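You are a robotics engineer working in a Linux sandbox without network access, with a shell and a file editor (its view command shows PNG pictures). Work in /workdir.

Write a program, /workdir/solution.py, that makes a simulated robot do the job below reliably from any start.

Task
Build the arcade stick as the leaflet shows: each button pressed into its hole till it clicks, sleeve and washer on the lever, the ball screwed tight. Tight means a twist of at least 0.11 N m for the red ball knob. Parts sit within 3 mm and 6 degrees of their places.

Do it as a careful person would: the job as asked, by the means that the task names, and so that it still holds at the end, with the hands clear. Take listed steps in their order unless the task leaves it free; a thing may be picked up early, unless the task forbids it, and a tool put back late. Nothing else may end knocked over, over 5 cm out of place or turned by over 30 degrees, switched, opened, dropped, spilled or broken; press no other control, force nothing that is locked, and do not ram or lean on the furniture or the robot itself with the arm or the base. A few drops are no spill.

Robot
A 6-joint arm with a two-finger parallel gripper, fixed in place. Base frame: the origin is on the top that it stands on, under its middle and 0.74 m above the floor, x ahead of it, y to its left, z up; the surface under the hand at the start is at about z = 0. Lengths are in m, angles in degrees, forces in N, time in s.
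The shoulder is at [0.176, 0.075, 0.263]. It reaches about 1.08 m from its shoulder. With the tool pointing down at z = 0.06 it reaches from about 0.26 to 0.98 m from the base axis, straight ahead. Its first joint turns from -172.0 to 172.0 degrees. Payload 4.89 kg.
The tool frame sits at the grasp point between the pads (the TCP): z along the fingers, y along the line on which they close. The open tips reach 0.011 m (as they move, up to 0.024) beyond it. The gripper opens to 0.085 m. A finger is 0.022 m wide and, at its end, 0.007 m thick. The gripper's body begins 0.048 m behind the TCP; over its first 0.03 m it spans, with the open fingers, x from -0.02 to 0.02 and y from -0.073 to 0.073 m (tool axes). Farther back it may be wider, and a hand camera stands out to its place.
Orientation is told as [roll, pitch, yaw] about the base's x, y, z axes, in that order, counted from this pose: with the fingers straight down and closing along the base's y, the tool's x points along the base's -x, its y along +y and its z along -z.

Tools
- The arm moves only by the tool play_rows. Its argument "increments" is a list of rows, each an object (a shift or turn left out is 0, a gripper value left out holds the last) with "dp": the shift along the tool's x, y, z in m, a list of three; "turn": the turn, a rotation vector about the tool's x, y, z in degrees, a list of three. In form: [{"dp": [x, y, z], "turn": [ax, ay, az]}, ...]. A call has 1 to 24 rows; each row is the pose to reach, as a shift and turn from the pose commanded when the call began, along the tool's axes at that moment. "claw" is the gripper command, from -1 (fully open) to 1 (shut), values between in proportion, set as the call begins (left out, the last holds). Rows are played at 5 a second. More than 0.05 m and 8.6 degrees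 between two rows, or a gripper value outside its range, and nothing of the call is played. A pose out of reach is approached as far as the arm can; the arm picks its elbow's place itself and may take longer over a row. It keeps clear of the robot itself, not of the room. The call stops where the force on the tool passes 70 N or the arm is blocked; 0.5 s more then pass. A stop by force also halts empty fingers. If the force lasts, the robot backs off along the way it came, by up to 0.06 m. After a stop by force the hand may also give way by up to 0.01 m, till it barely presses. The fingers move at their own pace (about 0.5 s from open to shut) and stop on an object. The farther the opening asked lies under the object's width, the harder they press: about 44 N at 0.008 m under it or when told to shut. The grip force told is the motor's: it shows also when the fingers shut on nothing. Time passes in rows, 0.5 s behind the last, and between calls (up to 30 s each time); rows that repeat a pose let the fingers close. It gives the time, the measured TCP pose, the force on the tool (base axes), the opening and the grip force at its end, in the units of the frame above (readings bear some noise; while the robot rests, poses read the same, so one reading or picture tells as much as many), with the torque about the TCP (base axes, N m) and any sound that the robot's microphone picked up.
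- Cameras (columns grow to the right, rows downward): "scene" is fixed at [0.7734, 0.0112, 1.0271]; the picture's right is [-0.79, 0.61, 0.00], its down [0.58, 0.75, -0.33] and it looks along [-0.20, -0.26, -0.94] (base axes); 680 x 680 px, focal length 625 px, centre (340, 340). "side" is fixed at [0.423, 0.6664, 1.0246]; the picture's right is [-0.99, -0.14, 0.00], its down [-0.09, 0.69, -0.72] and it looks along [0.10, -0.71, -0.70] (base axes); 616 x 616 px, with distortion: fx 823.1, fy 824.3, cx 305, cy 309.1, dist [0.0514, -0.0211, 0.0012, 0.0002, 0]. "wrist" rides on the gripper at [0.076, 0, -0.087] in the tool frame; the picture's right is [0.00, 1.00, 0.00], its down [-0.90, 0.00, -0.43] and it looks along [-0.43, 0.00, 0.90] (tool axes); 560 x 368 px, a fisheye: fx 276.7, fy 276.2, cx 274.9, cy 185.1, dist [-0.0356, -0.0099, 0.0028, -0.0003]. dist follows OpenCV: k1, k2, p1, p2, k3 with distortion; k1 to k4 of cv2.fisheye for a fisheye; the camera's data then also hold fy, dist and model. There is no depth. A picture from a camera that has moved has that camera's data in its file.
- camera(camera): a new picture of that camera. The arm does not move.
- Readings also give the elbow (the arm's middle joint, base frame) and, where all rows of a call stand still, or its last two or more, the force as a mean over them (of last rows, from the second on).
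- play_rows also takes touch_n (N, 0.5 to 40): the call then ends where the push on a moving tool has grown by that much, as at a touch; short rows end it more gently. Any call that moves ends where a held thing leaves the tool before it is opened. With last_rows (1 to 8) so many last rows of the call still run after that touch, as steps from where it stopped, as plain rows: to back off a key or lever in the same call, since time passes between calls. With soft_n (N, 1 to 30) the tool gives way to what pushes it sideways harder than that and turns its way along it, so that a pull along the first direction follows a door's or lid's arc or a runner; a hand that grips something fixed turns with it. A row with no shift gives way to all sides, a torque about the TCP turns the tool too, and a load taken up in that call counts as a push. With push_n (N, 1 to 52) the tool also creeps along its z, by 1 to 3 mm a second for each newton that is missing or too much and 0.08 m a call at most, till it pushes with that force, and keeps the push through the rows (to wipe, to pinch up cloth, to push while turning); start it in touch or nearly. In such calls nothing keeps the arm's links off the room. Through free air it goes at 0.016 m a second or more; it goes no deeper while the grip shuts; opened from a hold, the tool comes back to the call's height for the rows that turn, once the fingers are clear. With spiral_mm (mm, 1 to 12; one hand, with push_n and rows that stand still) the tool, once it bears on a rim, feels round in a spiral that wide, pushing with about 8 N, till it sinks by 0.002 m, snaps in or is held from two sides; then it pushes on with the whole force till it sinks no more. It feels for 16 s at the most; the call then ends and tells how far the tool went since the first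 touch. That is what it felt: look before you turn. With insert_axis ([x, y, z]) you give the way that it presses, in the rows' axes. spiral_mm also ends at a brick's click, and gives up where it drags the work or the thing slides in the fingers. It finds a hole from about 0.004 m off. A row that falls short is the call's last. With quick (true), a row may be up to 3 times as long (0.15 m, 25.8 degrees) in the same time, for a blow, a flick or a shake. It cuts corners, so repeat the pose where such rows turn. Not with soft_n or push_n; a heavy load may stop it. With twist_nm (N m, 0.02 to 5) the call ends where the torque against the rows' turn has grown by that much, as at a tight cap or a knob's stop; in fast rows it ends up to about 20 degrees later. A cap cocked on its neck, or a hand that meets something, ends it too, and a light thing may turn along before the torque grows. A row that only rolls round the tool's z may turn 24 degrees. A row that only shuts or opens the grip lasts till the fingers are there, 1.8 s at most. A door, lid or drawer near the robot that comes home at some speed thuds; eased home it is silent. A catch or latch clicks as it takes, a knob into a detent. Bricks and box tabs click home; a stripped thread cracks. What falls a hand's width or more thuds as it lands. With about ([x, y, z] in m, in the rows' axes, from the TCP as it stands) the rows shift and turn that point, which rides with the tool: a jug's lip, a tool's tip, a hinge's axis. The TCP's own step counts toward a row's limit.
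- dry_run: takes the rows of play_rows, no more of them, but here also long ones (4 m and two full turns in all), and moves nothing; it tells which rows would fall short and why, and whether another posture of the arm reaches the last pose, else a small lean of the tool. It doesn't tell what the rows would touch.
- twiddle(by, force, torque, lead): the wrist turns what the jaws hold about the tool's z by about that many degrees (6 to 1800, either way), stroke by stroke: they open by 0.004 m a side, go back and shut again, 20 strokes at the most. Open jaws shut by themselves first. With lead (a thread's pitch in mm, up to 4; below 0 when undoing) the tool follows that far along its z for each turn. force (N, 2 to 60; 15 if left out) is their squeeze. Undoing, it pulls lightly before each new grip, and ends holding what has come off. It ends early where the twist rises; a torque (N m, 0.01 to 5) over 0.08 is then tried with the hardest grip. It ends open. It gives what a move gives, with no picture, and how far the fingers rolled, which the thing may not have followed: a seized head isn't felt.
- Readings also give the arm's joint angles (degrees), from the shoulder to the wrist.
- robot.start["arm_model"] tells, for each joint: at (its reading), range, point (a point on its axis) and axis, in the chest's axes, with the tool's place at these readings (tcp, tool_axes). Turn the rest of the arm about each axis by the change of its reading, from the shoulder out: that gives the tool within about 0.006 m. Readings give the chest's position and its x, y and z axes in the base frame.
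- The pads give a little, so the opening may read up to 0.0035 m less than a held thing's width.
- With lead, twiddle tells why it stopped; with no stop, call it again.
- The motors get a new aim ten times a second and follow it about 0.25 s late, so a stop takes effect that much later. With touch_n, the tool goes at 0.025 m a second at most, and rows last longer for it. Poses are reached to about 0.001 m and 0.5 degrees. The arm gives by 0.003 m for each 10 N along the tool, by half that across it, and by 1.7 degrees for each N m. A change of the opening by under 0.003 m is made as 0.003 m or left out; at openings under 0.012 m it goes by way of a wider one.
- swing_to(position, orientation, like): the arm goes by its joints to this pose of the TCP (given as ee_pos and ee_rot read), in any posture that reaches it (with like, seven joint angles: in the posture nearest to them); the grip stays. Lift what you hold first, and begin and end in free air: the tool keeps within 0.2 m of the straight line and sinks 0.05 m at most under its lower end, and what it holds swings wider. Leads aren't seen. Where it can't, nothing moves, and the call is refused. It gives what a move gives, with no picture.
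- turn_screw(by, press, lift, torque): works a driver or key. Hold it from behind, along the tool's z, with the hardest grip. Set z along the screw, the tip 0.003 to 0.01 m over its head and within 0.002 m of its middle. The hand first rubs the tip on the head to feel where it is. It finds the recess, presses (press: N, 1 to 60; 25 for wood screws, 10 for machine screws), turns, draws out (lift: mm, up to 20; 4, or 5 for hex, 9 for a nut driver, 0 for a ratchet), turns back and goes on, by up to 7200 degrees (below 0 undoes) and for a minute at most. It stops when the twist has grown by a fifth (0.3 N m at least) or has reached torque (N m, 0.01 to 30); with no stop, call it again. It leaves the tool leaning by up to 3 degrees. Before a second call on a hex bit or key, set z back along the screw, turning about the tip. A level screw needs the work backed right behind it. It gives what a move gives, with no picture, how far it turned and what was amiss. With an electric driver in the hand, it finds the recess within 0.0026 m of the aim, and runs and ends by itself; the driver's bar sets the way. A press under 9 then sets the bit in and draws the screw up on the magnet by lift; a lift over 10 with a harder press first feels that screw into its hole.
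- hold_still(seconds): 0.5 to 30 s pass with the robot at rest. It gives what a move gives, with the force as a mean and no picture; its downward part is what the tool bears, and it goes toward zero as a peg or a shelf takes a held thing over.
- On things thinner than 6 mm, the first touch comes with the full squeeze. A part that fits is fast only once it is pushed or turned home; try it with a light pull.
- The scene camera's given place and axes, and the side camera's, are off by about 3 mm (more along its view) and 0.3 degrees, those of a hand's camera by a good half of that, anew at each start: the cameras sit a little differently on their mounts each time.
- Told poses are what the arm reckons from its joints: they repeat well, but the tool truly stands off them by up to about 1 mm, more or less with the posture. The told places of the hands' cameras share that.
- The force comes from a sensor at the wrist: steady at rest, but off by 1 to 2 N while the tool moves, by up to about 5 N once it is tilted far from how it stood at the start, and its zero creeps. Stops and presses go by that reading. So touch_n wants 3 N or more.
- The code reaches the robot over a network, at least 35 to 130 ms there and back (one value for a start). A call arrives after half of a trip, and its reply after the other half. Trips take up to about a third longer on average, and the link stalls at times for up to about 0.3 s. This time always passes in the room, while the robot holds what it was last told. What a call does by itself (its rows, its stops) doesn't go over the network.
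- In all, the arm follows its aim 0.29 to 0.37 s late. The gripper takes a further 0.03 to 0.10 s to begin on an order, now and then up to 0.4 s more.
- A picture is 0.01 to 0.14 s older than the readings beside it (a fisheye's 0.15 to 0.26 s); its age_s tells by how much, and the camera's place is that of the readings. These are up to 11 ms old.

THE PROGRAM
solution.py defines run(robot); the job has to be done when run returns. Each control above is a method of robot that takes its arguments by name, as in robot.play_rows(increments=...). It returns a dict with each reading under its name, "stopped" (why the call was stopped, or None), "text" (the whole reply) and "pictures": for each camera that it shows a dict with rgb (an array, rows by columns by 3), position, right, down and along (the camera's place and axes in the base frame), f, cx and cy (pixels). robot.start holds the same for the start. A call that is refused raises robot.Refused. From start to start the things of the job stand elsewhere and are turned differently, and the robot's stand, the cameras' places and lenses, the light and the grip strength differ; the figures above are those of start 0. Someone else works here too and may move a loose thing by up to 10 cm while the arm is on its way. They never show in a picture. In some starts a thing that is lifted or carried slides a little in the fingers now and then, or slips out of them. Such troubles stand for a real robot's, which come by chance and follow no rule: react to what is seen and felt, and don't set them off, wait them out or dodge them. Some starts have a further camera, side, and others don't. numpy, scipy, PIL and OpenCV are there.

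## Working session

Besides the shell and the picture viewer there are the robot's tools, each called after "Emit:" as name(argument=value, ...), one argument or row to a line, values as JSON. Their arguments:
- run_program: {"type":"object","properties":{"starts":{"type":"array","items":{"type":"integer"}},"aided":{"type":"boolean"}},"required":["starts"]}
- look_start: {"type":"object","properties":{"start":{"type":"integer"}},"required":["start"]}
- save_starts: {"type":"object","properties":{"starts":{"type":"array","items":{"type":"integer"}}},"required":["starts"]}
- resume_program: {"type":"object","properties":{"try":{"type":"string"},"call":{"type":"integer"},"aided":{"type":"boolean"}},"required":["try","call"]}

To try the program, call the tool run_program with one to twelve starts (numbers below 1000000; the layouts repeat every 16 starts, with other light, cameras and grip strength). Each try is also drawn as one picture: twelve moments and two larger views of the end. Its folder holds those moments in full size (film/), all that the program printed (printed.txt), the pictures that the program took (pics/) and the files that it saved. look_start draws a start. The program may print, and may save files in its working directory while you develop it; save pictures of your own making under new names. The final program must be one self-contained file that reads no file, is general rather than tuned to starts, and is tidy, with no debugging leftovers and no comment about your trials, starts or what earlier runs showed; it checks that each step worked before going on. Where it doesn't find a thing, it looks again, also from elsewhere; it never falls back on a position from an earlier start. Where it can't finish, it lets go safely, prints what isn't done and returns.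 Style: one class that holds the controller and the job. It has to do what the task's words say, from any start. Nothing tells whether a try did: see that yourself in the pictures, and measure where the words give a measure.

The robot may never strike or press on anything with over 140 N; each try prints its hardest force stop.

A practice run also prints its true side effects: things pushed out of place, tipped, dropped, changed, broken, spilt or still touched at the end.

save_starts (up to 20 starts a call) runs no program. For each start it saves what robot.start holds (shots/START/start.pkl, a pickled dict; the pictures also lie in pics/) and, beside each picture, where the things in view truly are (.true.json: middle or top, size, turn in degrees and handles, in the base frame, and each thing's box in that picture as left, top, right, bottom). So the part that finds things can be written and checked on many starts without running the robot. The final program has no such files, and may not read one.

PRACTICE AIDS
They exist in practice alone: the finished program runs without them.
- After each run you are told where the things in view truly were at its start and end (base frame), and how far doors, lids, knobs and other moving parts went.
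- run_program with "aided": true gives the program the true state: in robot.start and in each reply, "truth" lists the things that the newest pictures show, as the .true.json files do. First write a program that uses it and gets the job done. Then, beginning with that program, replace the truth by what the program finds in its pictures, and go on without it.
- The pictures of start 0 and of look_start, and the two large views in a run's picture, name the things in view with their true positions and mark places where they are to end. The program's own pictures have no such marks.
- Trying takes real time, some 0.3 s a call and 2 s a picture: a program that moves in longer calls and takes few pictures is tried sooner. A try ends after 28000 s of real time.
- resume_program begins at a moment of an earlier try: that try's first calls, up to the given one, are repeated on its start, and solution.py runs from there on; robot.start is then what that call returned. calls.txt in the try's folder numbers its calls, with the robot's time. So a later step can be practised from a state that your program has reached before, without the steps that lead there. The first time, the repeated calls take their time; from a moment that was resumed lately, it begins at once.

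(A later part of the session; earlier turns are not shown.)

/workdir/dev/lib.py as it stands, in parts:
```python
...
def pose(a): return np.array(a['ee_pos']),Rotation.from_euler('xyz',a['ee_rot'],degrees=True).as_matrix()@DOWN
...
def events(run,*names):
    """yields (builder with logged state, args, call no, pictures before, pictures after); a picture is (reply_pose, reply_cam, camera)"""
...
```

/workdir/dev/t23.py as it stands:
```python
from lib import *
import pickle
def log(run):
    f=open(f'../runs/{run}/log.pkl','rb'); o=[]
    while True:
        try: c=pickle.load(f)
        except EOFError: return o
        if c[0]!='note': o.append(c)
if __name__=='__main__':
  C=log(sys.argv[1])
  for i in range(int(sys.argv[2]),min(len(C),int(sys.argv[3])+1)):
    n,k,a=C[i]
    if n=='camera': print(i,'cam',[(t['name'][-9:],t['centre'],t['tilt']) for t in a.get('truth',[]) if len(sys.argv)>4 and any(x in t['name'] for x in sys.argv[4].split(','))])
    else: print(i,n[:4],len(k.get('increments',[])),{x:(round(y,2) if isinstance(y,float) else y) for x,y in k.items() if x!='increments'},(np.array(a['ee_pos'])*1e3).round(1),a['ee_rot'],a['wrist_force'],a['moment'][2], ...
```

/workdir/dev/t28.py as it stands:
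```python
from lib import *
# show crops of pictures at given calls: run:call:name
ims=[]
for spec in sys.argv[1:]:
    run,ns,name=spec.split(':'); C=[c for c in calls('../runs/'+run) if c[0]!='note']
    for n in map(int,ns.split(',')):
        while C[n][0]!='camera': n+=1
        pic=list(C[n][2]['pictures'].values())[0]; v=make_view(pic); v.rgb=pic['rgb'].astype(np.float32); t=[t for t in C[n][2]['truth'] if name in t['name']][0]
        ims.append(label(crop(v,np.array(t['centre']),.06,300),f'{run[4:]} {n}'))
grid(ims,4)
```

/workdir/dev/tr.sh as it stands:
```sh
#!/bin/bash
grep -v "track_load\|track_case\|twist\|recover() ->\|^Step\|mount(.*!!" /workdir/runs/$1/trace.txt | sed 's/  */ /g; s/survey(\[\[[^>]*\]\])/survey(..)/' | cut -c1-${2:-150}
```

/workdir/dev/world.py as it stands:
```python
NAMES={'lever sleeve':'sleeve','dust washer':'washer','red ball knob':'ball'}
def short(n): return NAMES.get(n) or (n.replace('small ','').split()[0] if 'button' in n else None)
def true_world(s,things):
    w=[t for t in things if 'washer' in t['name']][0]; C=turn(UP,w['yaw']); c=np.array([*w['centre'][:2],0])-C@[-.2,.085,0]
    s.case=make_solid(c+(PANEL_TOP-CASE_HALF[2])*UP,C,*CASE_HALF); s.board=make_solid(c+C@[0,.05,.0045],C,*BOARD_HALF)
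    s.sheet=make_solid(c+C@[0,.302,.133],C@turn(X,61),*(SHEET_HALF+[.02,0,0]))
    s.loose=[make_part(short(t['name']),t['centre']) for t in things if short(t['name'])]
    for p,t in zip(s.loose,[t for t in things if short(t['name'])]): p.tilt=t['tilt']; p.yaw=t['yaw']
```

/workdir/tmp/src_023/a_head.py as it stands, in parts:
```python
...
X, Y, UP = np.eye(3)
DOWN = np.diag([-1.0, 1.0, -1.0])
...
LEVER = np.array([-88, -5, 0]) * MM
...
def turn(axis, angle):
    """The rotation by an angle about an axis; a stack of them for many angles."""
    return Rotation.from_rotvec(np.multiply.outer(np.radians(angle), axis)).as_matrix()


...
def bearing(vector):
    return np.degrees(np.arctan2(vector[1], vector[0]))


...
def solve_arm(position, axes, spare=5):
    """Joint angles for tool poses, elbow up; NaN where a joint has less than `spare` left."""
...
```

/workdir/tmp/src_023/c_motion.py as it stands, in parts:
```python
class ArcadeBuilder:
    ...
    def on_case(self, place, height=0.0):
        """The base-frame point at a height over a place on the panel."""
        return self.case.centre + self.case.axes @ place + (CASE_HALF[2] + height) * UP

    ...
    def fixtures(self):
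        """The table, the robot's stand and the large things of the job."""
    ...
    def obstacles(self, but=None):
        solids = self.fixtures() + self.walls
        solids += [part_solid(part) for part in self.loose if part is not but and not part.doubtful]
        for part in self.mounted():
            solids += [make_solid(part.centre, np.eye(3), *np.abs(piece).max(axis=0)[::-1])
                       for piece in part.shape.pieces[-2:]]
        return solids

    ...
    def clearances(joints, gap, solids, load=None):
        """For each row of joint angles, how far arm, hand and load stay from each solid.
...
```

Emit:
run_program(
  starts=[1609,1607,1612,1613,1614,1615,1625,1623],
  aided=true,
)

```text
start 1609: the program ran to its end; ended at 1259 s after 676 calls; force stops 0; side effects: none; picture: runs/024_start1609/film.png
truly, at the start (base frame, m): lever sleeve middle [0.441, -0.259, 0.021], turned 150.0 degrees; dust washer middle [0.34, -0.25, 0.018], turned -90.0 degrees; red arcade button middle [0.103, -0.671, 0.016], turned 116.0 degrees; blue arcade button middle [0.427, -0.177, 0.025], turned -105.0 degrees; yellow arcade button middle [0.002, -0.232, 0.016], turned 31.0 degrees; green arcade button middle [0.423, -0.689, 0.025], turned 147.0 degrees; yellow arcade button middle [0.386, -0.57, 0.025], turned 1.0 degrees; green arcade button middle [0.246, -0.132, 0.025], turned -9.0 degrees; red arcade button middle [0.405, -0.331, 0.025], turned -120.0 degrees; blue arcade button middle [0.183, -0.808, 0.016], turned 62.0 degrees; small white arcade button middle [0.446, -0.49, 0.025], turned 34.0 degrees; small orange arcade button middle [0.287, -0.196, 0.025], turned -26.0 degrees; red ball knob middle [0.331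, -0.877, 0.016], turned -1.0 degrees; arcade stick case middle [0.255, -0.45, 0.053], turned -90.0 degrees; arcade work board middle [0.305, -0.45, 0.011], turned -90.0 degrees; arcade stick leaflet middle [0.585, -0.464, 0.133], turned -89.0 degrees
truly, at the end (base frame, m): lever sleeve middle [0.251, -0.362, 0.076], turned 120.0 degrees; dust washer middle [0.251, -0.362, 0.065], turned -104.0 degrees; red arcade button middle [0.239, -0.517, 0.058], turned 117.0 degrees; blue arcade button middle [0.28, -0.482, 0.058], turned -150.0 degrees; yellow arcade button middle [0.225, -0.437, 0.058], turned -9.0 degrees; green arcade button middle [0.273, -0.562, 0.058], turned 133.0 degrees; yellow arcade button middle [0.28, -0.522, 0.058], turned 48.0 degrees; green arcade button middle [0.239, -0.477, 0.058], turned -81.0 degrees; red arcade button middle [0.266, -0.442, 0.058], turned -136.0 degrees; blue arcade button middle [0.232, -0.557, 0.058], turned 63.0 degrees; small white arcade button middle [0.326, -0.5, 0.058], turned 19.0 degrees; small orange arcade button middle [0.325, -0.54, 0.058], turned -26.0 degrees; red ball knob middle [0.251, -0.362, 0.104], turned 89.0 degrees; arcade stick case middle [0.256, -0.45, 0.053], turned -90.0 degrees; arcade work board middle [0.305, -0.451, 0.011], turned -90.0 degrees; arcade stick leaflet middle [0.585, -0.464, 0.133], turned -89.0 degrees
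Step 5 (yellow): it has moved.
Step 11 (sleeve): it is not home.
Step 11 (sleeve): it does not go down the lever.
Step 11 (sleeve): it cannot be grasped there.
The arcade stick is built.
done 13 calls 676 robot 1259s real 1521s cpu 326s

start 1607: the program ran to its end; ended at 1168 s after 700 calls; force stops 0; side effects: none; picture: runs/024_start1607/film.png
truly, at the start (base frame, m): lever sleeve middle [0.794, -0.422, 0.007], turned 180.0 degrees; dust washer middle [0.8, -0.29, 0.018], turned -180.0 degrees; red arcade button middle [0.422, 0.002, 0.016], turned 89.0 degrees; blue arcade button middle [0.855, -0.441, 0.016], turned -16.0 degrees; yellow arcade button middle [0.785, 0.012, 0.016], turned 73.0 degrees; green arcade button middle [0.357, -0.322, 0.025], turned -15.0 degrees; yellow arcade button middle [0.548, -0.366, 0.025], turned -65.0 degrees; green arcade button middle [0.852, -0.019, 0.016], turned 110.0 degrees; red arcade button middle [0.746, -0.375, 0.025], turned -134.0 degrees; blue arcade button middle [0.304, -0.138, 0.025], turned 175.0 degrees; small white arcade button middle [0.603, -0.373, 0.025], turned 166.0 degrees; small orange arcade button middle [0.963, -0.34, 0.013], turned -120.0 degrees; red ball knob middle [0.176, -0.331, 0.016], turned -124.0 degrees
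truly, at the end (base frame, m): lever sleeve middle [0.688, -0.2, 0.076], turned 150.0 degrees; dust washer middle [0.688, -0.2, 0.065], turned -180.0 degrees; red arcade button middle [0.533, -0.188, 0.058], turned 9.0 degrees; blue arcade button middle [0.568, -0.229, 0.058], turned -97.0 degrees; yellow arcade button middle [0.613, -0.174, 0.058], turned 102.0 degrees; green arcade button middle [0.488, -0.223, 0.058], turned -1.0 degrees; yellow arcade button middle [0.528, -0.229, 0.058], turned -96.0 degrees; green arcade button middle [0.573, -0.188, 0.058], turned 56.0 degrees; red arcade button middle [0.608, -0.215, 0.058], turned -134.0 degrees; blue arcade button middle [0.493, -0.182, 0.058], turned 54.0 degrees; small white arcade button middle [0.55, -0.275, 0.058], turned 167.0 degrees; small orange arcade button middle [0.51, -0.275, 0.058], turned -160.0 degrees; red ball knob middle [0.688, -0.2, 0.104], turned -79.0 degrees; arcade stick case middle [0.6, -0.205, 0.053], turned -180.0 degrees; arcade work board middle [0.6, -0.255, 0.011], turned -180.0 degrees; arcade stick leaflet middle [0.603, -0.536, 0.133], turned -179.0 degrees
Step 11 (sleeve): the fingers met something.
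Step 11 (sleeve): the fingers met something.
Step 11 (sleeve): the fingers met something.
Step 11 (sleeve): the fingers met something.
Step 11 (sleeve): the fingers met something.
The arcade stick is built.
done 13 calls 700 robot 1168s real 1266s cpu 131s

start 1612: the program ran to its end; ended at 1558 s after 865 calls; force stops 0; side effects: button red on the floor; picture: runs/024_start1612/film.png
truly, at the start (base frame, m): lever sleeve middle [0.501, -0.397, 0.021], turned -112.0 degrees; dust washer middle [0.75, -0.29, 0.018], turned -180.0 degrees; red arcade button middle [0.264, -0.069, 0.016], turned -164.0 degrees; blue arcade button middle [0.806, -0.409, 0.025], turned 142.0 degrees; yellow arcade button middle [0.75, -0.145, 0.025], turned 0.0 degrees; green arcade button middle [0.286, -0.342, 0.025], turned -25.0 degrees; yellow arcade button middle [0.376, -0.361, 0.025], turned -9.0 degrees; green arcade button middle [0.749, -0.063, 0.016], turned -160.0 degrees; red arcade button middle [0.712, -0.389, 0.025], turned 147.0 degrees; blue arcade button middle [0.338, -0.13, 0.025], turned -70.0 degrees; small white arcade button middle [0.508, -0.354, 0.025], turned 148.0 degrees; small orange arcade button middle [0.825, -0.256, 0.025], turned -90.0 degrees; red ball knob middle [0.267, -0.279, 0.025], turned -120.0 degrees; arcade stick leaflet middle [0.55, -0.535, 0.133], turned 180.0 degrees; arcade stick case middle [0.55, -0.205, 0.053], turned 180.0 degrees; arcade work board middle [0.55, -0.255, 0.011], turned 180.0 degrees
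truly, at the end (base frame, m): lever sleeve middle [0.501, -0.397, 0.021], turned -112.0 degrees; dust washer middle [0.75, -0.29, 0.018], turned -180.0 degrees; red arcade button middle [1.112, 0.894, -0.724], turned -31.0 degrees; blue arcade button middle [0.806, -0.409, 0.025], turned 142.0 degrees; yellow arcade button middle [0.478, -0.229, 0.058], turned -43.0 degrees; green arcade button middle [0.523, -0.188, 0.058], turned -10.0 degrees; yellow arcade button middle [0.563, -0.174, 0.058], turned -45.0 degrees; green arcade button middle [0.438, -0.223, 0.058], turned 120.0 degrees; red arcade button middle [0.558, -0.215, 0.058], turned 149.0 degrees; blue arcade button middle [0.518, -0.229, 0.058], turned -38.0 degrees; small white arcade button middle [0.5, -0.275, 0.058], turned 148.0 degrees; small orange arcade button middle [0.46, -0.275, 0.058], turned 137.0 degrees; red ball knob middle [0.267, -0.279, 0.025], turned -120.0 degrees; arcade stick case middle [0.55, -0.205, 0.053], turned -180.0 degrees; arcade work board middle [0.55, -0.255, 0.011], turned -180.0 degrees; arcade stick leaflet middle [0.55, -0.535, 0.133], turned 180.0 degrees
Step 9 (red): it is nowhere in sight.
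Step 9 (red): it is nowhere in sight.
Step 9 (red): it is nowhere in sight.
Step 9 (red): it is nowhere in sight.
Step 9 (red): it is nowhere in sight.
Not done: red, blue, sleeve, washer, ball.
done 8 calls 865 robot 1558s real 1501s cpu 219s

start 1613: the program ran to its end; ended at 891 s after 558 calls; force stops 0; side effects: none; picture: runs/024_start1613/film.png
truly, at the start (base frame, m): lever sleeve middle [0.662, -0.303, 0.021], turned -141.0 degrees; dust washer middle [0.8, -0.19, 0.018], turned 180.0 degrees; red arcade button middle [0.282, -0.039, 0.025], turned 87.0 degrees; blue arcade button middle [0.884, -0.131, 0.025], turned 17.0 degrees; yellow arcade button middle [0.837, 0.035, 0.016], turned -11.0 degrees; green arcade button middle [0.366, -0.236, 0.025], turned 121.0 degrees; yellow arcade button middle [0.522, -0.303, 0.025], turned 19.0 degrees; green arcade button middle [0.939, 0.008, 0.016], turned -68.0 degrees; red arcade button middle [0.8, -0.115, 0.025], turned 0.0 degrees; blue arcade button middle [0.404, 0.081, 0.016], turned -10.0 degrees; small white arcade button middle [0.4, -0.185, 0.025], turned 0.0 degrees; small orange arcade button middle [0.836, -0.268, 0.025], turned 87.0 degrees; red ball knob middle [0.305, -0.21, 0.025], turned 178.0 degrees; arcade stick case middle [0.6, -0.105, 0.053], turned 180.0 degrees; arcade work board middle [0.6, -0.155, 0.011], turned 180.0 degrees
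truly, at the end (base frame, m): lever sleeve middle [0.69, -0.1, 0.076], turned -127.0 degrees; dust washer middle [0.689, -0.1, 0.065], turned -170.0 degrees; red arcade button middle [0.534, -0.088, 0.058], turned 13.0 degrees; blue arcade button middle [0.569, -0.129, 0.058], turned 19.0 degrees; yellow arcade button middle [0.529, -0.129, 0.058], turned -162.0 degrees; green arcade button middle [0.489, -0.123, 0.058], turned 138.0 degrees; yellow arcade button middle [0.614, -0.074, 0.058], turned -9.0 degrees; green arcade button middle [0.574, -0.088, 0.058], turned 54.0 degrees; red arcade button middle [0.609, -0.115, 0.058], turned 3.0 degrees; blue arcade button middle [0.494, -0.082, 0.058], turned -69.0 degrees; small white arcade button middle [0.551, -0.175, 0.058], turned 13.0 degrees; small orange arcade button middle [0.511, -0.175, 0.058], turned 148.0 degrees; red ball knob middle [0.689, -0.1, 0.104], turned -127.0 degrees; arcade stick case middle [0.601, -0.105, 0.053], turned -180.0 degrees; arcade work board middle [0.601, -0.155, 0.011], turned 180.0 degrees; arcade stick leaflet middle [0.6, -0.435, 0.133], turned 180.0 degrees
The arcade stick is built.
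done 13 calls 558 robot 890s real 1035s cpu 96s

start 1614: the program ran to its end; ended at 1016 s after 601 calls; force stops 0; side effects: none; picture: runs/024_start1614/film.png
truly, at the start (base frame, m): lever sleeve middle [0.545, -0.357, 0.021], turned -59.0 degrees; dust washer middle [0.8, -0.29, 0.018], turned 180.0 degrees; red arcade button middle [0.256, -0.138, 0.016], turned -124.0 degrees; blue arcade button middle [0.943, -0.244, 0.016], turned 82.0 degrees; yellow arcade button middle [0.806, -0.119, 0.025], turned 79.0 degrees; green arcade button middle [0.364, -0.375, 0.025], turned 70.0 degrees; yellow arcade button middle [0.44, -0.381, 0.025], turned 54.0 degrees; green arcade button middle [0.767, -0.066, 0.016], turned 81.0 degrees; red arcade button middle [0.781, -0.351, 0.025], turned -114.0 degrees; blue arcade button middle [0.401, -0.135, 0.025], turned -129.0 degrees; small white arcade button middle [0.615, -0.35, 0.025], turned 162.0 degrees; small orange arcade button middle [0.903, -0.373, 0.025], turned 111.0 degrees; red ball knob middle [0.282, -0.338, 0.025], turned -73.0 degrees; arcade stick leaflet middle [0.609, -0.538, 0.133], turned -179.0 degrees
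truly, at the end (base frame, m): lever sleeve middle [0.688, -0.2, 0.076], turned -47.0 degrees; dust washer middle [0.689, -0.201, 0.065], turned 180.0 degrees; red arcade button middle [0.533, -0.188, 0.058], turned -152.0 degrees; blue arcade button middle [0.493, -0.183, 0.058], turned 47.0 degrees; yellow arcade button middle [0.529, -0.229, 0.058], turned 48.0 degrees; green arcade button middle [0.573, -0.188, 0.058], turned 144.0 degrees; yellow arcade button middle [0.613, -0.174, 0.058], turned 30.0 degrees; green arcade button middle [0.489, -0.224, 0.058], turned 10.0 degrees; red arcade button middle [0.609, -0.215, 0.058], turned -115.0 degrees; blue arcade button middle [0.569, -0.229, 0.058], turned -100.0 degrees; small white arcade button middle [0.551, -0.275, 0.058], turned 165.0 degrees; small orange arcade button middle [0.511, -0.276, 0.058], turned 101.0 degrees; red ball knob middle [0.688, -0.2, 0.104], turned -88.0 degrees; arcade stick case middle [0.6, -0.205, 0.053], turned -180.0 degrees; arcade work board middle [0.6, -0.255, 0.011], turned 180.0 degrees; arcade stick leaflet middle [0.609, -0.538, 0.133], turned -179.0 degrees
Step 10 (blue): stopped in row 7: the held thing left the tool; the commanded pose is now the measured one.
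Step 10 (blue): stopped in row 16: the held thing left the tool; the commanded pose is now the measured one.
The arcade stick is built.
done 13 calls 601 robot 1016s real 1164s cpu 111s

start 1615: the program ran to its end; ended at 965 s after 571 calls; force stops 0; side effects: none; picture: runs/024_start1615/film.png
truly, at the start (base frame, m): lever sleeve middle [0.578, -0.245, 0.021], turned -122.0 degrees; dust washer middle [0.8, -0.19, 0.018], turned 180.0 degrees; red arcade button middle [0.421, 0.066, 0.016], turned -20.0 degrees; blue arcade button middle [0.866, -0.161, 0.025], turned -153.0 degrees; yellow arcade button middle [0.8, 0.021, 0.016], turned -174.0 degrees; green arcade button middle [0.294, -0.144, 0.025], turned -115.0 degrees; yellow arcade button middle [0.386, -0.197, 0.025], turned 95.0 degrees; green arcade button middle [0.864, 0.049, 0.016], turned 67.0 degrees; red arcade button middle [0.693, -0.299, 0.025], turned 36.0 degrees; blue arcade button middle [0.351, 0.055, 0.016], turned -113.0 degrees; small white arcade button middle [0.629, -0.297, 0.025], turned -63.0 degrees; small orange arcade button middle [0.948, -0.124, 0.013], turned 87.0 degrees; red ball knob middle [0.306, -0.235, 0.025], turned -91.0 degrees; arcade stick leaflet middle [0.6, -0.435, 0.133], turned 180.0 degrees
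truly, at the end (base frame, m): lever sleeve middle [0.689, -0.101, 0.076], turned -107.0 degrees; dust washer middle [0.689, -0.1, 0.065], turned -180.0 degrees; red arcade button middle [0.534, -0.088, 0.058], turned -54.0 degrees; blue arcade button middle [0.569, -0.129, 0.058], turned -167.0 degrees; yellow arcade button middle [0.614, -0.074, 0.058], turned 179.0 degrees; green arcade button middle [0.489, -0.123, 0.058], turned -101.0 degrees; yellow arcade button middle [0.529, -0.129, 0.058], turned 67.0 degrees; green arcade button middle [0.574, -0.088, 0.058], turned 21.0 degrees; red arcade button middle [0.609, -0.115, 0.058], turned 51.0 degrees; blue arcade button middle [0.494, -0.082, 0.058], turned -79.0 degrees; small white arcade button middle [0.551, -0.175, 0.058], turned -60.0 degrees; small orange arcade button middle [0.511, -0.175, 0.058], turned -168.0 degrees; red ball knob middle [0.689, -0.1, 0.104], turned -106.0 degrees; arcade stick case middle [0.601, -0.105, 0.053], turned -180.0 degrees; arcade work board middle [0.601, -0.155, 0.011], turned 180.0 degrees; arcade stick leaflet middle [0.6, -0.435, 0.133], turned 180.0 degrees
Step 10 (blue): it has moved.
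The arcade stick is built.
done 13 calls 571 robot 965s real 1079s cpu 96s

start 1625: the program ran to its end; ended at 2859 s after 1561 calls; force stops 0; side effects: none; picture: runs/024_start1625/film.png
truly, at the start (base frame, m): lever sleeve middle [0.441, -0.259, 0.021], turned 150.0 degrees; dust washer middle [0.34, -0.25, 0.018], turned -90.0 degrees; red arcade button middle [0.103, -0.671, 0.016], turned 116.0 degrees; blue arcade button middle [0.427, -0.177, 0.025], turned -105.0 degrees; yellow arcade button middle [0.002, -0.232, 0.016], turned 31.0 degrees; green arcade button middle [0.423, -0.689, 0.025], turned 147.0 degrees; yellow arcade button middle [0.386, -0.57, 0.025], turned 1.0 degrees; green arcade button middle [0.246, -0.132, 0.025], turned -9.0 degrees; red arcade button middle [0.405, -0.331, 0.025], turned -120.0 degrees; blue arcade button middle [0.183, -0.808, 0.016], turned 62.0 degrees; small white arcade button middle [0.446, -0.49, 0.025], turned 34.0 degrees; small orange arcade button middle [0.287, -0.196, 0.025], turned -26.0 degrees; red ball knob middle [0.331, -0.877, 0.016], turned -1.0 degrees; arcade stick case middle [0.255, -0.45, 0.053], turned -90.0 degrees; arcade work board middle [0.305, -0.45, 0.011], turned -90.0 degrees
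truly, at the end (base frame, m): lever sleeve middle [0.441, -0.259, 0.021], turned 150.0 degrees; dust washer middle [0.34, -0.25, 0.018], turned -90.0 degrees; red arcade button middle [0.265, -0.442, 0.058], turned 128.0 degrees; blue arcade button middle [0.279, -0.482, 0.058], turned -58.0 degrees; yellow arcade button middle [0.002, -0.232, 0.016], turned 31.0 degrees; green arcade button middle [0.423, -0.689, 0.025], turned 147.0 degrees; yellow arcade button middle [0.279, -0.522, 0.058], turned -101.0 degrees; green arcade button middle [0.05, -0.466, 0.016], turned -40.0 degrees; red arcade button middle [0.405, -0.331, 0.025], turned -120.0 degrees; blue arcade button middle [0.183, -0.808, 0.016], turned 62.0 degrees; small white arcade button middle [0.325, -0.5, 0.058], turned 23.0 degrees; small orange arcade button middle [0.325, -0.54, 0.058], turned 34.0 degrees; red ball knob middle [0.331, -0.877, 0.016], turned -1.0 degrees; arcade stick case middle [0.255, -0.45, 0.053], turned -90.0 degrees; arcade work board middle [0.305, -0.45, 0.011], turned -90.0 degrees
Step 6 (green): it does not go in.
Step 6 (green): it does not go in.
Step 6 (green): it does not go in.
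Step 6 (green): it does not go in.
Step 6 (green): it does not go in.
Not done: green, yellow, green, red, blue, sleeve, washer, ball.
done 5 calls 1561 robot 2859s real 2936s cpu 690s

start 1623: the program ran to its end; ended at 1156 s after 673 calls; force stops 0; side effects: none; picture: runs/024_start1623/film.png
truly, at the start (base frame, m): lever sleeve middle [0.794, -0.422, 0.007], turned 180.0 degrees; dust washer middle [0.8, -0.29, 0.018], turned -180.0 degrees; red arcade button middle [0.422, 0.002, 0.016], turned 89.0 degrees; blue arcade button middle [0.855, -0.441, 0.016], turned -16.0 degrees; yellow arcade button middle [0.785, 0.012, 0.016], turned 73.0 degrees; green arcade button middle [0.357, -0.322, 0.025], turned -15.0 degrees; yellow arcade button middle [0.548, -0.366, 0.025], turned -65.0 degrees; green arcade button middle [0.852, -0.019, 0.016], turned 110.0 degrees; red arcade button middle [0.746, -0.375, 0.025], turned -134.0 degrees; blue arcade button middle [0.304, -0.138, 0.025], turned 175.0 degrees; small white arcade button middle [0.603, -0.373, 0.025], turned 166.0 degrees; small orange arcade button middle [0.963, -0.34, 0.013], turned -120.0 degrees; red ball knob middle [0.176, -0.331, 0.016], turned -124.0 degrees; arcade stick leaflet middle [0.603, -0.536, 0.133], turned -179.0 degrees
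truly, at the end (base frame, m): lever sleeve middle [0.688, -0.201, 0.076], turned 4.0 degrees; dust washer middle [0.688, -0.2, 0.065], turned 180.0 degrees; red arcade button middle [0.533, -0.189, 0.058], turned -2.0 degrees; blue arcade button middle [0.493, -0.183, 0.058], turned 81.0 degrees; yellow arcade button middle [0.613, -0.174, 0.058], turned 102.0 degrees; green arcade button middle [0.488, -0.224, 0.058], turned 28.0 degrees; yellow arcade button middle [0.528, -0.23, 0.058], turned -126.0 degrees; green arcade button middle [0.573, -0.188, 0.058], turned -68.0 degrees; red arcade button middle [0.608, -0.215, 0.058], turned -128.0 degrees; blue arcade button middle [0.568, -0.229, 0.058], turned -171.0 degrees; small white arcade button middle [0.55, -0.275, 0.058], turned 169.0 degrees; small orange arcade button middle [0.51, -0.276, 0.058], turned 45.0 degrees; red ball knob middle [0.688, -0.2, 0.104], turned -80.0 degrees; arcade stick case middle [0.6, -0.205, 0.053], turned -180.0 degrees; arcade work board middle [0.6, -0.255, 0.011], turned -180.0 degrees; arcade stick leaflet middle [0.603, -0.536, 0.133], turned -179.0 degrees
Step 11 (sleeve): the fingers met something.
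Step 11 (sleeve): the fingers met something.
The arcade stick is built.
done 13 calls 673 robot 1156s real 1261s cpu 128s
```

```bash
cd /workdir/dev; ./tr.sh 024_start1625 140 | grep -v survey | head -48; ./tr.sh 024_start1609 140 | grep "find_work\|inspect\|sight_in" | head -60
```

```text
 #0-19 find_work() -> None [ 1.1 -0.9 3.5 -2.1 -4.7 -5.8]
 #19-24 inspect(<white [ 449.9 -488.2 25. ] t0 s0.82>) -> <white [ 447.8 -490.1 25. ] t0 s0.68> 
 #24-31 pick(<white [ 447.8 -490.1 25. ] t0 s0.68>) -> True load [-0.6 0.4 24.8] 0 gap 0.0272
 #31-40 insert([0.05 0.07 0. ]) -> True ('<white [ 326.1 -500.1 68.2] t0 s0.00>', array([0.8, 0.1, 0.6]))
 #42-49 press_button(white) -> None 
 #19-49 mount(white) -> None ==== t=76
 #49-54 inspect(<orange [ 284.8 -193.3 25. ] t0 s0.69>) -> <orange [ 287.9 -196.8 25. ] t0 s0.79> 
 #54-61 pick(<orange [ 287.9 -196.8 25. ] t0 s0.79>) -> True load [-0.3 0.3 24.8] 0 gap 0.0272
 #61-67 insert([0.09 0.07 0. ]) -> True ('<orange [ 327. -540.4 68.9] t0 s0.00>', array([-0.3, -0.2, 0.6]))
 #69-79 press_button(orange) -> None 
 #49-79 mount(orange) -> None ==== t=122
 #79-84 inspect(<red [ 102.6 -670.9 16. ] t0 s0.91>) -> <red [ 104.3 -670.5 16. ] t0 s0.82> 
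 #84-93 pick(<red [ 104.3 -670.5 16. ] t0 s0.82>) -> True load [-0.6 0.3 24.4] 0 gap 0.0336
 #93-100 insert([-0.008 0.01 0. ]) -> True ('<red [ 265.4 -442.6 75.8] t0 s0.00>', array([0. , 0.9, 0.5]))
 #102-110 press_button(red) -> None 
 #79-110 mount(red) -> None ==== t=170
 #110-115 inspect(<blue [ 427.3 -175.7 25. ] t0 s0.84>) -> <blue [ 428.6 -177.7 25. ] t0 s0.88> 
 #115-123 pick(<blue [ 428.6 -177.7 25. ] t0 s0.88>) -> True load [-0.4 0.1 24.9] -0 gap 0.0336
 #123-132 insert([0.032 0.024 0. ]) -> True ('<blue [ 280.2 -482.2 67. ] t0 s0.00>', array([-0.3, 0.2, 0.3]))
 #134-143 press_button(blue) -> None 
 #110-143 mount(blue) -> None ==== t=221
 #143-148 inspect(<yellow [ 380. -573.3 25. ] t0 s0.89>) -> <yellow [ 387. -569.8 25. ] t0 s0.69> 
 #148-156 pick(<yellow [ 387. -569.8 25. ] t0 s0.69>) -> True load [ 0.6 0.4 24.3] -0 gap 0.0332
 #156-162 insert([0.072 0.024 0. ]) -> True ('<yellow [ 280.5 -523.1 68.7] t0 s0.00>', array([ 0.3, -0.3, 0.4]))
 #164-172 press_button(yellow) -> None 
 #143-172 mount(yellow) -> None ==== t=268
 #172-176 inspect(<green [ 244.7 -125.8 16. ] t0 s0.96>) -> <green [ 247.3 -132.6 25. ] t0 s0.85> 
 #176-183 pick(<green [ 247.3 -132.6 25. ] t0 s0.85>) -> True load [ 2.2 0.4 23.9] -18 gap 0.0332
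 #183-191 set_down() -> None 
 #191-197 inspect(<green [ 49.7 -420.8 16.4] t0 s2.00>) -> <green [ 50.7 -418.9 16. ] t0 s0.82> 
 #197-204 pick(<green [ 50.7 -418.9 16. ] t0 s0.82>) -> True load [-2. 0.5 24.3] 12 gap 0.0336
 #204-211 set_down() -> None 
 #211-215 inspect(<green [ 50. -466. 16.] t0 s2.00>) -> <green [ 49.4 -466.4 16. ] t0 s0.76> 
 #215-223 pick(<green [ 49.4 -466.4 16. ] t0 s0.76>) -> True load [-1.6 0.4 24.1] 12 gap 0.0332
 #223-230 set_down() -> None 
 #230-235 inspect(<green [ 50.1 -466.2 15.9] t0 s2.00>) -> <green [ 49.7 -466.7 16. ] t0 s0.67> 
 #235-242 pick(<green [ 49.7 -466.7 16. ] t0 s0.67>) -> True load [ 1.9 0.5 24.5] -12 gap 0.0332
 #242-249 set_down() -> None 
 #249-255 inspect(<green [ 49.6 -466.4 16. ] t0 s2.00>) -> <green [ 49.3 -464.9 16. ] t0 s0.77> 
 #255-262 pick(<green [ 49.3 -464.9 16. ] t0 s0.77>) -> True load [ 1.4 0.1 24.2] -12 gap 0.0332
 #262-269 set_down() -> None 
 #269-274 inspect(<green [ 50. -465.9 16.1] t0 s2.00>) -> <green [ 50.9 -464.4 16. ] t0 s0.83> 
 #274-281 pick(<green [ 50.9 -464.4 16. ] t0 s0.83>) -> True load [-2. 0.4 24.3] 12 gap 0.0332
 #281-288 set_down() -> None 
 #288-292 inspect(<green [ 50.3 -465.8 15.8] t0 s2.00>) -> <green [ 49.8 -465.6 16. ] t0 s0.77> 
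 #292-300 pick(<green [ 49.8 -465.6 16. ] t0 s0.77>) -> True load [-1.6 0.5 24.5] 12 gap 0.0332
 #300-307 set_down() -> None 
 #309-314 sight_in_place(green) -> [None,None] 
 #0-22 find_work() -> None [-1.2 -0.7 1.8 3.4 4.8 -5. ]
 #22-27 inspect(<white [ 449.1 -489. 25. ] t0 s0.77>) -> <white [ 446.6 -490.5 25. ] t0 s0.82> 
 #53-58 inspect(<orange [ 282. -198.8 25. ] t0 s0.75>) -> <orange [ 287.3 -195.8 25. ] t0 s0.75> 
 #85-90 inspect(<red [ 404.3 -331.4 25. ] t0 s0.87>) -> <red [ 405.8 -331.9 25. ] t0 s0.78> 
 #114-119 inspect(<blue [ 424.5 -179. 25. ] t0 s0.89>) -> <blue [ 426.5 -177.4 25. ] t0 s0.75> 
 #143-148 inspect(<yellow [ 384. -571.4 25. ] t0 s0.84>) -> <yellow [ 386.8 -571.1 25. ] t0 s0.77> 
 #153-157 sight_in_place(yellow) -> [None,None] 
 #157-159 inspect(<yellow [ 386.8 -571.1 25. ] t0 s0.77>) -> None 
 #159-163 inspect(<yellow [ 404.4 -511.2 25. ] t0 s0.87>) -> <yellow [ 408.2 -511.4 25. ] t0 s0.86> 
 #187-192 inspect(<green [ 421.4 -691.5 25. ] t0 s0.92>) -> <green [ 423.7 -690. 25. ] t0 s0.81> 
 #220-224 inspect(<yellow [ -5.5 -228.4 16. ] t0 s0.50>) -> <yellow [ 1.1 -232.1 16. ] t0 s0.82> 
 #239-243 inspect(<yellow [ 49.1 -568.8 16.3] t0 s2.00>) -> <yellow [ 48.6 -569.4 16. ] t0 s0.84> 
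 #264-268 inspect(<green [ 244.6 -123.7 16. ] t0 s0.34>) -> <green [ 245.7 -133.5 25. ] t0 s0.84> 
 #283-288 inspect(<green [ 48.9 -432.7 16.4] t0 s2.00>) -> <green [ 48.9 -434.6 16. ] t0 s0.84> 
 #306-312 inspect(<green [ 49.5 -434.2 16.1] t0 s2.00>) -> <green [ 50.2 -433.9 16. ] t0 s0.71> 
 #326-330 inspect(<green [ 48.5 -478.7 16.1] t0 s2.00>) -> <green [ 49.4 -478.7 16. ] t0 s0.80> 
 #345-350 inspect(<green [ 49.2 -478.4 16. ] t0 s2.00>) -> <green [ 48.4 -478. 16. ] t0 s0.72> 
 #364-369 inspect(<green [ 49.3 -478.2 16. ] t0 s2.00>) -> <green [ 49.6 -478.9 16. ] t0 s0.77> 
 #383-387 inspect(<green [ 49.8 -478.7 15.9] t0 s2.00>) -> <green [ 49.4 -478.4 16. ] t0 s0.79> 
 #409-414 inspect(<red [ 103.9 -673.9 16. ] t0 s0.92>) -> <red [ 102.7 -671.1 16. ] t0 s0.74> 
 #437-442 inspect(<blue [ 183.7 -811.2 16. ] t0 s0.84>) -> <blue [ 183.5 -808.7 16. ] t0 s0.80> 
 #468-473 inspect(<white [ 441.9 -256.5 25. ] t0 s0.57>) -> <sleeve [ 441.6 -259.9 20.5] t0 s0.67> 
 #491-496 sight_in_place(sleeve) -> [None,None] 
 #497-501 sight_in_place(sleeve) -> [<sleeve [ 251.1 -362.7 82.6] t0 s0.28>,0.0071] 
 #517-522 sight_in_place(sleeve) -> [None,None] 
 #522-526 inspect(<sleeve [ 48.9 -568.5 18.6] t0 s2.00>) -> <sleeve [ 46.9 -565.3 11.5] t0 s0.70> 
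 #528-532 sight_in_place(sleeve) -> [None,None] 
 #532-537 inspect(<sleeve [ 46.9 -565.3 11.5] t0 s0.70>) -> <sleeve [ 47.5 -565.1 11.5] t0 s0.62> 
 #555-559 sight_in_place(sleeve) -> [<sleeve [ 251.8 -362.5 75.6] t0 s0.32>,0.0001] 
 #559-564 inspect(<washer [ 341.9 -253.9 10.2] t0 s0.83>) -> <washer [ 340.6 -250.5 18.2] t0 s0.69> 
 #579-583 sight_in_place(washer) -> [<washer [ 251.1 -363.1 65.6] t0 s0.65>,0.0004] 
 #583-588 inspect(<red [ 331.1 -878.8 16. ] t0 s0.88>) -> <ball [ 332.2 -877.8 15.4] t0 s0.90> 
 #669-674 sight_in_place(ball) -> [<ball [ 251.3 -361.9 103.8] t0 s0.78>,0.0000] 
```

```bash
cd /workdir/dev; cat > t45.py <<'E'
from lib import *
for s,args,n,B,A in events('024_start1625','pick'):
    if n not in(176,215): continue
    p=args[0]; sol=s.obstacles(but=None)[:13+2]
    print(n,p.centre,'board',s.board.centre,bearing(s.board.axes[:,0]),'case',s.case.centre,bearing(s.case.axes[:,0]),len(s.fixtures()))
    for nm,c in (('part',p.centre+.024*UP),('lever',s.on_case(LEVER,.03)),('lever hi',s.on_case(LEVER,.1))):
        ax=turn(UP,np.arange(0,360,45))@DOWN; J=solve_arm(np.tile(c,(8,1)),ax); ok=np.isfinite(J[:,0])
        C=s.clearances(J[ok],.044,s.fixtures()[1:4]+s.walls); print(nm,J[ok][0].round()); print((C*1e3).round().clip(-99,99).astype(int).T)
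E
python3 t45.py; python3 t28.py 024_start1609:492,495,498,500,556,558:sleeve
```

```text
176 [ 0.24728726 -0.13262119  0.025     ] board [ 0.30492501 -0.45080333  0.0045    ] -89.9654906981542 case [ 0.2564049 -0.4507382  0.0365   ] -89.75127953915215 12Traceback (most recent call last):
  File "/workdir/dev/t45.py", line 8, in <module>
    C=s.clearances(J[ok],.044,s.fixtures()[1:4]+s.walls); print(nm,J[ok][0].round()); print((C*1e3).round().clip(-99,99).astype(int).T)
                                                                   ~~~~~^^^
IndexError: index 0 is out of bounds for axis 0 with size 0
```

View /workdir/tmp/a.png

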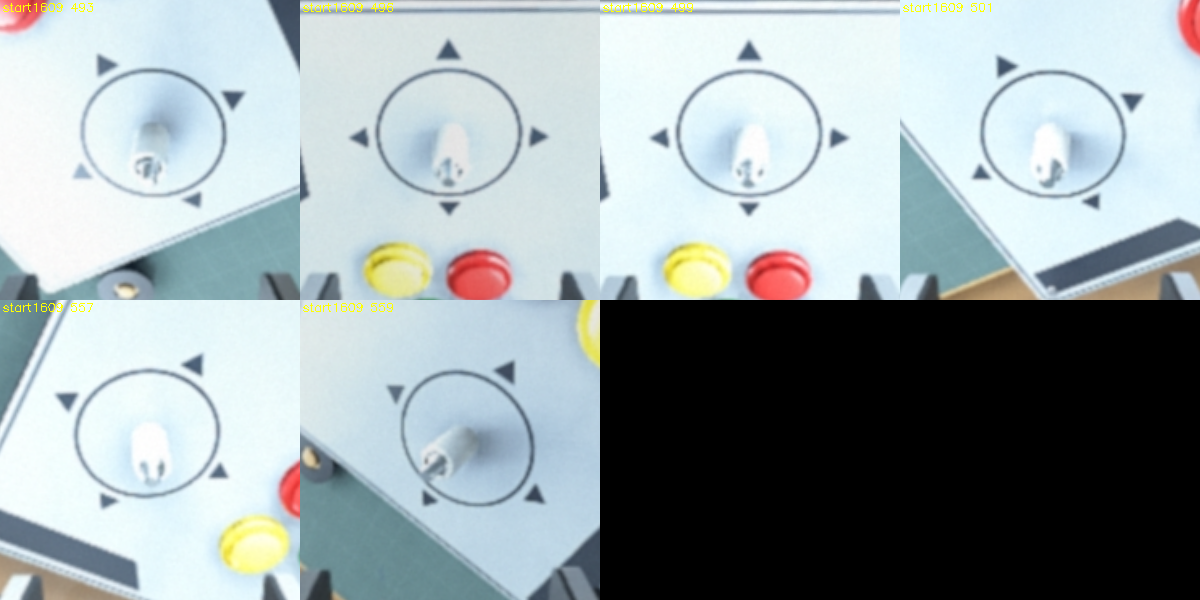

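```bash
cd /workdir/dev; sed -i 's/if n not in(176,215)/if n not in(215,)/' t45.py; python3 t45.py; ./tr.sh 024_start1612 170 | grep -B8 -A3 "left the tool\|slipped" | cut -c1-170 | head -40; grep -h "left the tool\|slipped" ../runs/0{11,12,13,14,15,19,24}*/trace.txt | grep -v "^Step\|mount" | cut -c1-90; ./tr.sh 024_start1607 140 | grep "sleeve" | grep -v sight_in
```

```text
215 [ 0.04937176 -0.46638124  0.016     ] board [ 0.30492501 -0.45080333  0.0045    ] -89.9654906981542 case [ 0.2564049 -0.4507382  0.0365   ] -89.75127953915215 12
part [-108.   27.  130.  157.   90. -108.]
[[99 99 99 99 99 99 99 99]
 [-7 -7 -7 -7 -7 -7 -7 -7]
 [99 99 99 99 99 99 99 99]
 [99 99 99 99 99 99 99 99]
 [99 99 99 99 99 99 99 99]
 [99 99 99 99 99 99 99 97]]
lever [-81.  13. 138. 151.  90. -81.]
[[99 99 99 99 99 99 99]
 [76 76 76 76 76 76 76]
 [99 99 99 99 99 99 99]
 [99 99 99 99 99 99 99]
 [99 99 99 99 99 99 99]
 [99 99 99 99 99 99 99]]
lever hi [-81.   2. 134. 136.  90. -81.]
[[99 99 99 99 99 99 99]
 [76 76 76 76 76 76 76]
 [99 99 99 99 99 99 99]
 [99 99 99 99 99 99 99]
 [99 99 99 99 99 99 99]
 [99 99 99 99 99 99 99]]
 #262-271 press_button(green) -> None 
 #239-271 mount(green) -> None ==== t=430
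 #271-276 inspect(<red [ 264.1 -279. 25. ] t0 s0.89>) -> <ball [ 267.1 -280.2 24.7] t0 s0.91> 
 #276-280 inspect(<red [264.6 -69. 16. ] t0 s0.90>) -> <red [264. -68.8 16.3] t83 s0.73> 
 #280-287 pick(<red [264. -68.8 16.3] t83 s0.73>) -> True load [-10.2 0.1 13.9] 105 gap 0.0332
 #287-294 set_down() -> None 
 #294-299 inspect(<red [490. 0.3 16.3] t83 s2.00>) -> <red [490.3 0.1 16. ] t82 s0.85> 
 #299-307 pick(<red [490.3 0.1 16. ] t82 s0.85>) -> True load [ 2.1 0.1 23.1] -35 gap 0.0332
 #307-308 set_down() !! stopped in row 10: the held thing left the tool; the commanded pose is now the measured one
 #310-314 survey(..) -> None [<red [ 268.5 -279. 25. ] t0 s0.94>,<blue [ 808.5 -411.3 16. ] t0 s0.91>,<white [ 503.5 -396.4 25. ] t0 s0.50>,<white [ 445.9 -179. 80. ] t0 
 #314-318 sight_in_place(red) -> [None,None] 
 #318-323 inspect(<red [ 268.5 -279. 25. ] t0 s0.94>) -> <ball [ 267. -279.8 24.8] t0 s0.92> 
  #496-497 insert([-0.088 -0.005  0.   ]) !! stopped in row 6: the held thing left the too
  #417-418 set_down() !! stopped in row 2: the held thing left the tool; the commanded pos
  #344-345 set_down() !! stopped in row 16: the held thing left the tool; the commanded po
  #356-357 set_down() !! stopped in row 12: the held thing left the tool; the commanded po
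  #765-765 track_load(.) !! it has slipped out of the fingers
  #758-765 insert([-0.088 -0.005  0.   ]) !! it has slipped out of the fingers
  #551-552 set_down() !! stopped in row 20: the held thing left the tool; the commanded po
  #283-289 pick(<red [651.7  -1.   16. ] t0 s0.70>) !! stopped in row 6: the held thing le
  #434-435 set_down() !! stopped in row 9: the held thing left the tool; the commanded pos
  #307-308 set_down() !! stopped in row 10: the held thing left the tool; the commanded po
  #348-349 set_down() !! stopped in row 7: the held thing left the tool; the commanded pos
  #371-372 set_down() !! stopped in row 16: the held thing left the tool; the commanded po
 #413-418 inspect(<white [ 799.6 -419.6 16. ] t0 s0.63>) -> <sleeve [ 794.7 -421.8 7.1] t89 s0.70> 
 #418-425 pick(<sleeve [ 794.7 -421.8 7.1] t89 s0.70>) !! the fingers met something
 #431-435 inspect(<sleeve [ 794.7 -421.8 7.1] t89 s0.70>) -> <sleeve [ 794.2 -422.2 7. ] t88 s0.69> 
 #435-439 pick(<sleeve [ 794.2 -422.2 7. ] t88 s0.69>) !! the fingers met something
 #445-449 inspect(<sleeve [ 794.2 -422.2 7. ] t88 s0.69>) -> <sleeve [ 794.3 -422.4 7.3] t92 s0.73> 
 #449-457 pick(<sleeve [ 794.3 -422.4 7.3] t92 s0.73>) !! the fingers met something
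 #463-467 inspect(<sleeve [ 794.3 -422.4 7.3] t92 s0.73>) -> <sleeve [ 793.9 -422.2 7.4] t93 s0.73> 
 #467-471 pick(<sleeve [ 793.9 -422.2 7.4] t93 s0.73>) !! the fingers met something
 #477-481 inspect(<sleeve [ 793.9 -422.2 7.4] t93 s0.73>) -> <sleeve [ 794.2 -422.2 7.3] t92 s0.70> 
 #481-489 pick(<sleeve [ 794.2 -422.2 7.3] t92 s0.70>) !! the fingers met something
 #495-499 inspect(<sleeve [ 794.2 -422.2 7.3] t92 s0.70>) -> <sleeve [ 794.6 -422.2 7.2] t92 s0.75> 
 #499-506 pick(<sleeve [ 794.6 -422.2 7.2] t92 s0.75>) !! the fingers met something
 #512-516 inspect(<sleeve [ 794.6 -422.2 7.2] t92 s0.75>) -> <sleeve [ 794.2 -422.1 7.2] t88 s0.71> 
 #516-527 pick(<sleeve [ 794.2 -422.1 7.2] t88 s0.71>) -> True load [-0.7 -0. 24.6] -70 gap 0.0144
 #534-539 inspect(<sleeve [793.5 0.3 7.4] t90 s2.00>) -> <sleeve [793.2 0.5 6.7] t92 s0.69> 
 #539-546 pick(<sleeve [793.2 0.5 6.7] t92 s0.69>) -> True load [-2.3 0.1 27. ] -42 gap 0.0139
 #556-561 inspect(<sleeve [733.7 0.1 12. ] t0 s2.00>) -> <sleeve [734. 0.5 11.5] t0 s0.77> 
 #561-568 pick(<sleeve [734. 0.5 11.5] t0 s0.77>) -> True load [ 0.2 0. 21.9] 0 gap 0.0139
 #568-573 insert([-0.088 -0.005 0. ]) -> True ('<sleeve [ 688.4 -200.2 77.3] t0 s0.00>', array([-0.2, 1.2, 0.9]))
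 #508-579 mount(sleeve) -> None ==== t=948grep: ../runs/011*/trace.txt: No such file or directory
```

```bash
cd /workdir/dev; cat > t46.py <<'E'
from t23 import *
C=log('024_start1612')
a=C[306][2]; p,R=pose(a); k=C[308][1]
print(p); P=np.array([p+R@r['dp'] for r in k['increments']]); print((P*1e3).round()); print(C[308][2]['ee_pos'],C[308][2]['ee_rot'],C[308][2]['finger_gap'])
for i in range(309,316):
    if C[i][0]=='camera': print(i,[(t['centre'],t['tilt']) for t in C[i][2]['truth'] if 'red arc' in t['name']])
E
python3 t46.py; for r in "422 425" "437 439" "455 457" "469 471" "487 489" "504 506" "522 526"; do python3 t23.py 024_start1607 $r | grep touch_n | cut -c1-120; done; cat > t47.py <<'E'
from lib import *
for run in sys.argv[1:]:
  for s,args,n,B,A in events(run,'pick'):
    p=args[0]
    if p.name!='sleeve' or p.centre[1]>-.4: continue
    loc=(p.centre-s.board.centre)@s.board.axes; sh=(s.sheet.centre-s.board.centre)@s.board.axes
    print(run,n,(loc*1e3).round(1),(p.axis@s.board.axes).round(2),'board',(s.board.centre*1e3).round(1),bearing(s.board.axes[:,0]).round(1),'sheet',(s.sheet.centre*1e3).round(1),bearing(s.sheet.axes[:,0]).round(1))
E
python3 t47.py 024_start1607 024_start1623 019_start55 014_start39; python3 t28.py 024_start1607:414,417,420,436,451,468,483,501:sleeve
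```

```text
[0.4806 0.0356 0.0629]
[[481.  36.  63.]
 [481.  36.  63.]
 [495.  46.  67.]
 [508.  56.  73.]
 [519.  66.  80.]
 [530.  76.  90.]
 [539.  87. 102.]
 [547.  97. 116.]
 [554. 107. 132.]
 [559. 118. 149.]
 [562. 128. 168.]
 [564. 138. 189.]
 [564. 148. 211.]
 [563. 158. 234.]
 [560. 168. 258.]
 [555. 178. 284.]
 [548. 188. 310.]
 [548. 188. 310.]
 [555. 176. 286.]
 [559. 164. 263.]]
[0.5525, 0.1061, 0.131] [-16.7, 19.1, 62.3] 0.0272
311 [([1.112, 0.894, -0.724], 180), ([0.558, -0.215, 0.058], 0)]
313 [([1.112, 0.894, -0.724], 180), ([0.558, -0.215, 0.058], 0)]
314 [([1.112, 0.894, -0.724], 180), ([0.558, -0.215, 0.058], 0)]
425 play 6 {'touch_n': 6} [ 793.9 -404.6   35.5] [1.1, -33.3, -90.2] [0.6, -0.7, 0.6] -0.06 0.0185  stopped in row 6: th
439 play 6 {'touch_n': 6} [ 795.5 -411.8   35.2] [1.1, 21.5, 89.4] [1.0, -1.3, 0.7] 0.02 0.018  stopped in row 6: the fo
457 play 6 {'touch_n': 6} [ 796.5 -417.9   34.1] [-1.8, -8.5, -92.0] [-0.2, 0.0, 0.5] 0.03 0.0175  stopped in row 6: the
471 play 6 {'touch_n': 6} [ 787.3 -414.1   37.8] [-13.8, 15.0, 85.1] [-0.1, -0.8, 1.6] 0.01 0.0185  stopped in row 6: th
489 play 6 {'touch_n': 6} [ 803.9 -410.2   38.1] [16.3, 21.0, 95.2] [-0.3, 0.5, 0.1] 0.05 0.0175  stopped in row 6: the 
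506 play 6 {'touch_n': 6} [ 787.9 -419.4   36. ] [14.0, -1.7, -91.1] [-0.9, 0.3, 1.0] -0.02 0.018  stopped in row 6: the
524 play 6 {'touch_n': 6} [ 795.5 -413.4   30.3] [0.9, 22.6, 89.5] [0.1, 0.1, 0.7] 0.02 0.0185  
024_start1607 418 [-195.1  167.2    2.6] [ 0.01 -1.    0.02] board [ 599.3 -255.     4.5] -179.9 sheet [ 606.2 -511.6  132. ] -178.4
024_start1607 435 [-194.6  167.6    2.5] [0.02 1.   0.03] board [ 599.3 -255.     4.5] -179.9 sheet [ 606.2 -511.6  132. ] -178.4
024_start1607 449 [-194.6  167.8    2.8] [-0.03 -1.   -0.04] board [ 599.3 -255.     4.5] -179.9 sheet [ 606.2 -511.6  132. ] -178.4
024_start1607 467 [-194.2  167.7    2.9] [-0.03 -1.   -0.05] board [ 599.3 -255.     4.5] -179.9 sheet [ 606.2 -511.6  132. ] -178.4
024_start1607 481 [-194.5  167.6    2.8] [-0.01 -1.   -0.03] board [ 599.3 -255.     4.5] -179.9 sheet [ 606.2 -511.6  132. ] -178.4
024_start1607 499 [-195.   167.6    2.7] [-0.02 -1.   -0.04] board [ 599.3 -255.     4.5] -179.9 sheet [ 606.2 -511.6  132. ] -178.4
024_start1607 516 [-194.5  167.5    2.7] [0.02 1.   0.04] board [ 599.3 -255.     4.5] -179.9 sheet [ 606.2 -511.6  132. ] -178.4
024_start1623 426 [-195.3  168.3    2.7] [-0.01  1.   -0.  ] board [ 599.  -254.6    4.5] 179.9 sheet [ 605.2 -511.8  132. ] -178.3
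024_start1623 442 [-194.5  168.2    1.9] [ 0.01 -1.   -0.01] board [ 599.  -254.6    4.5] 179.9 sheet [ 605.2 -511.8  132. ] -178.3
024_start1623 459 [-194.4  168.5    3. ] [-0.01 -1.   -0.03] board [ 599.  -254.6    4.5] 179.9 sheet [ 605.2 -511.8  132. ] -178.3
019_start55 676 [-196.4  167.4    2.7] [ 0.   -1.    0.01] board [ 599.  -253.5    4.5] 179.8 sheet [ 604.4 -512.6  132. ] -178.7
014_start39 388 [-191.1  170.7    2.8] [-0.01  1.    0.  ] board [ 603.  -253.3    4.5] -179.6 sheet [ 610.3 -511.8  132. ] -178.4
014_start39 405 [-191.   171.     2.9] [-0.03 -1.   -0.05] board [ 603.  -253.3    4.5] -179.6 sheet [ 610.3 -511.8  132. ] -178.4
```

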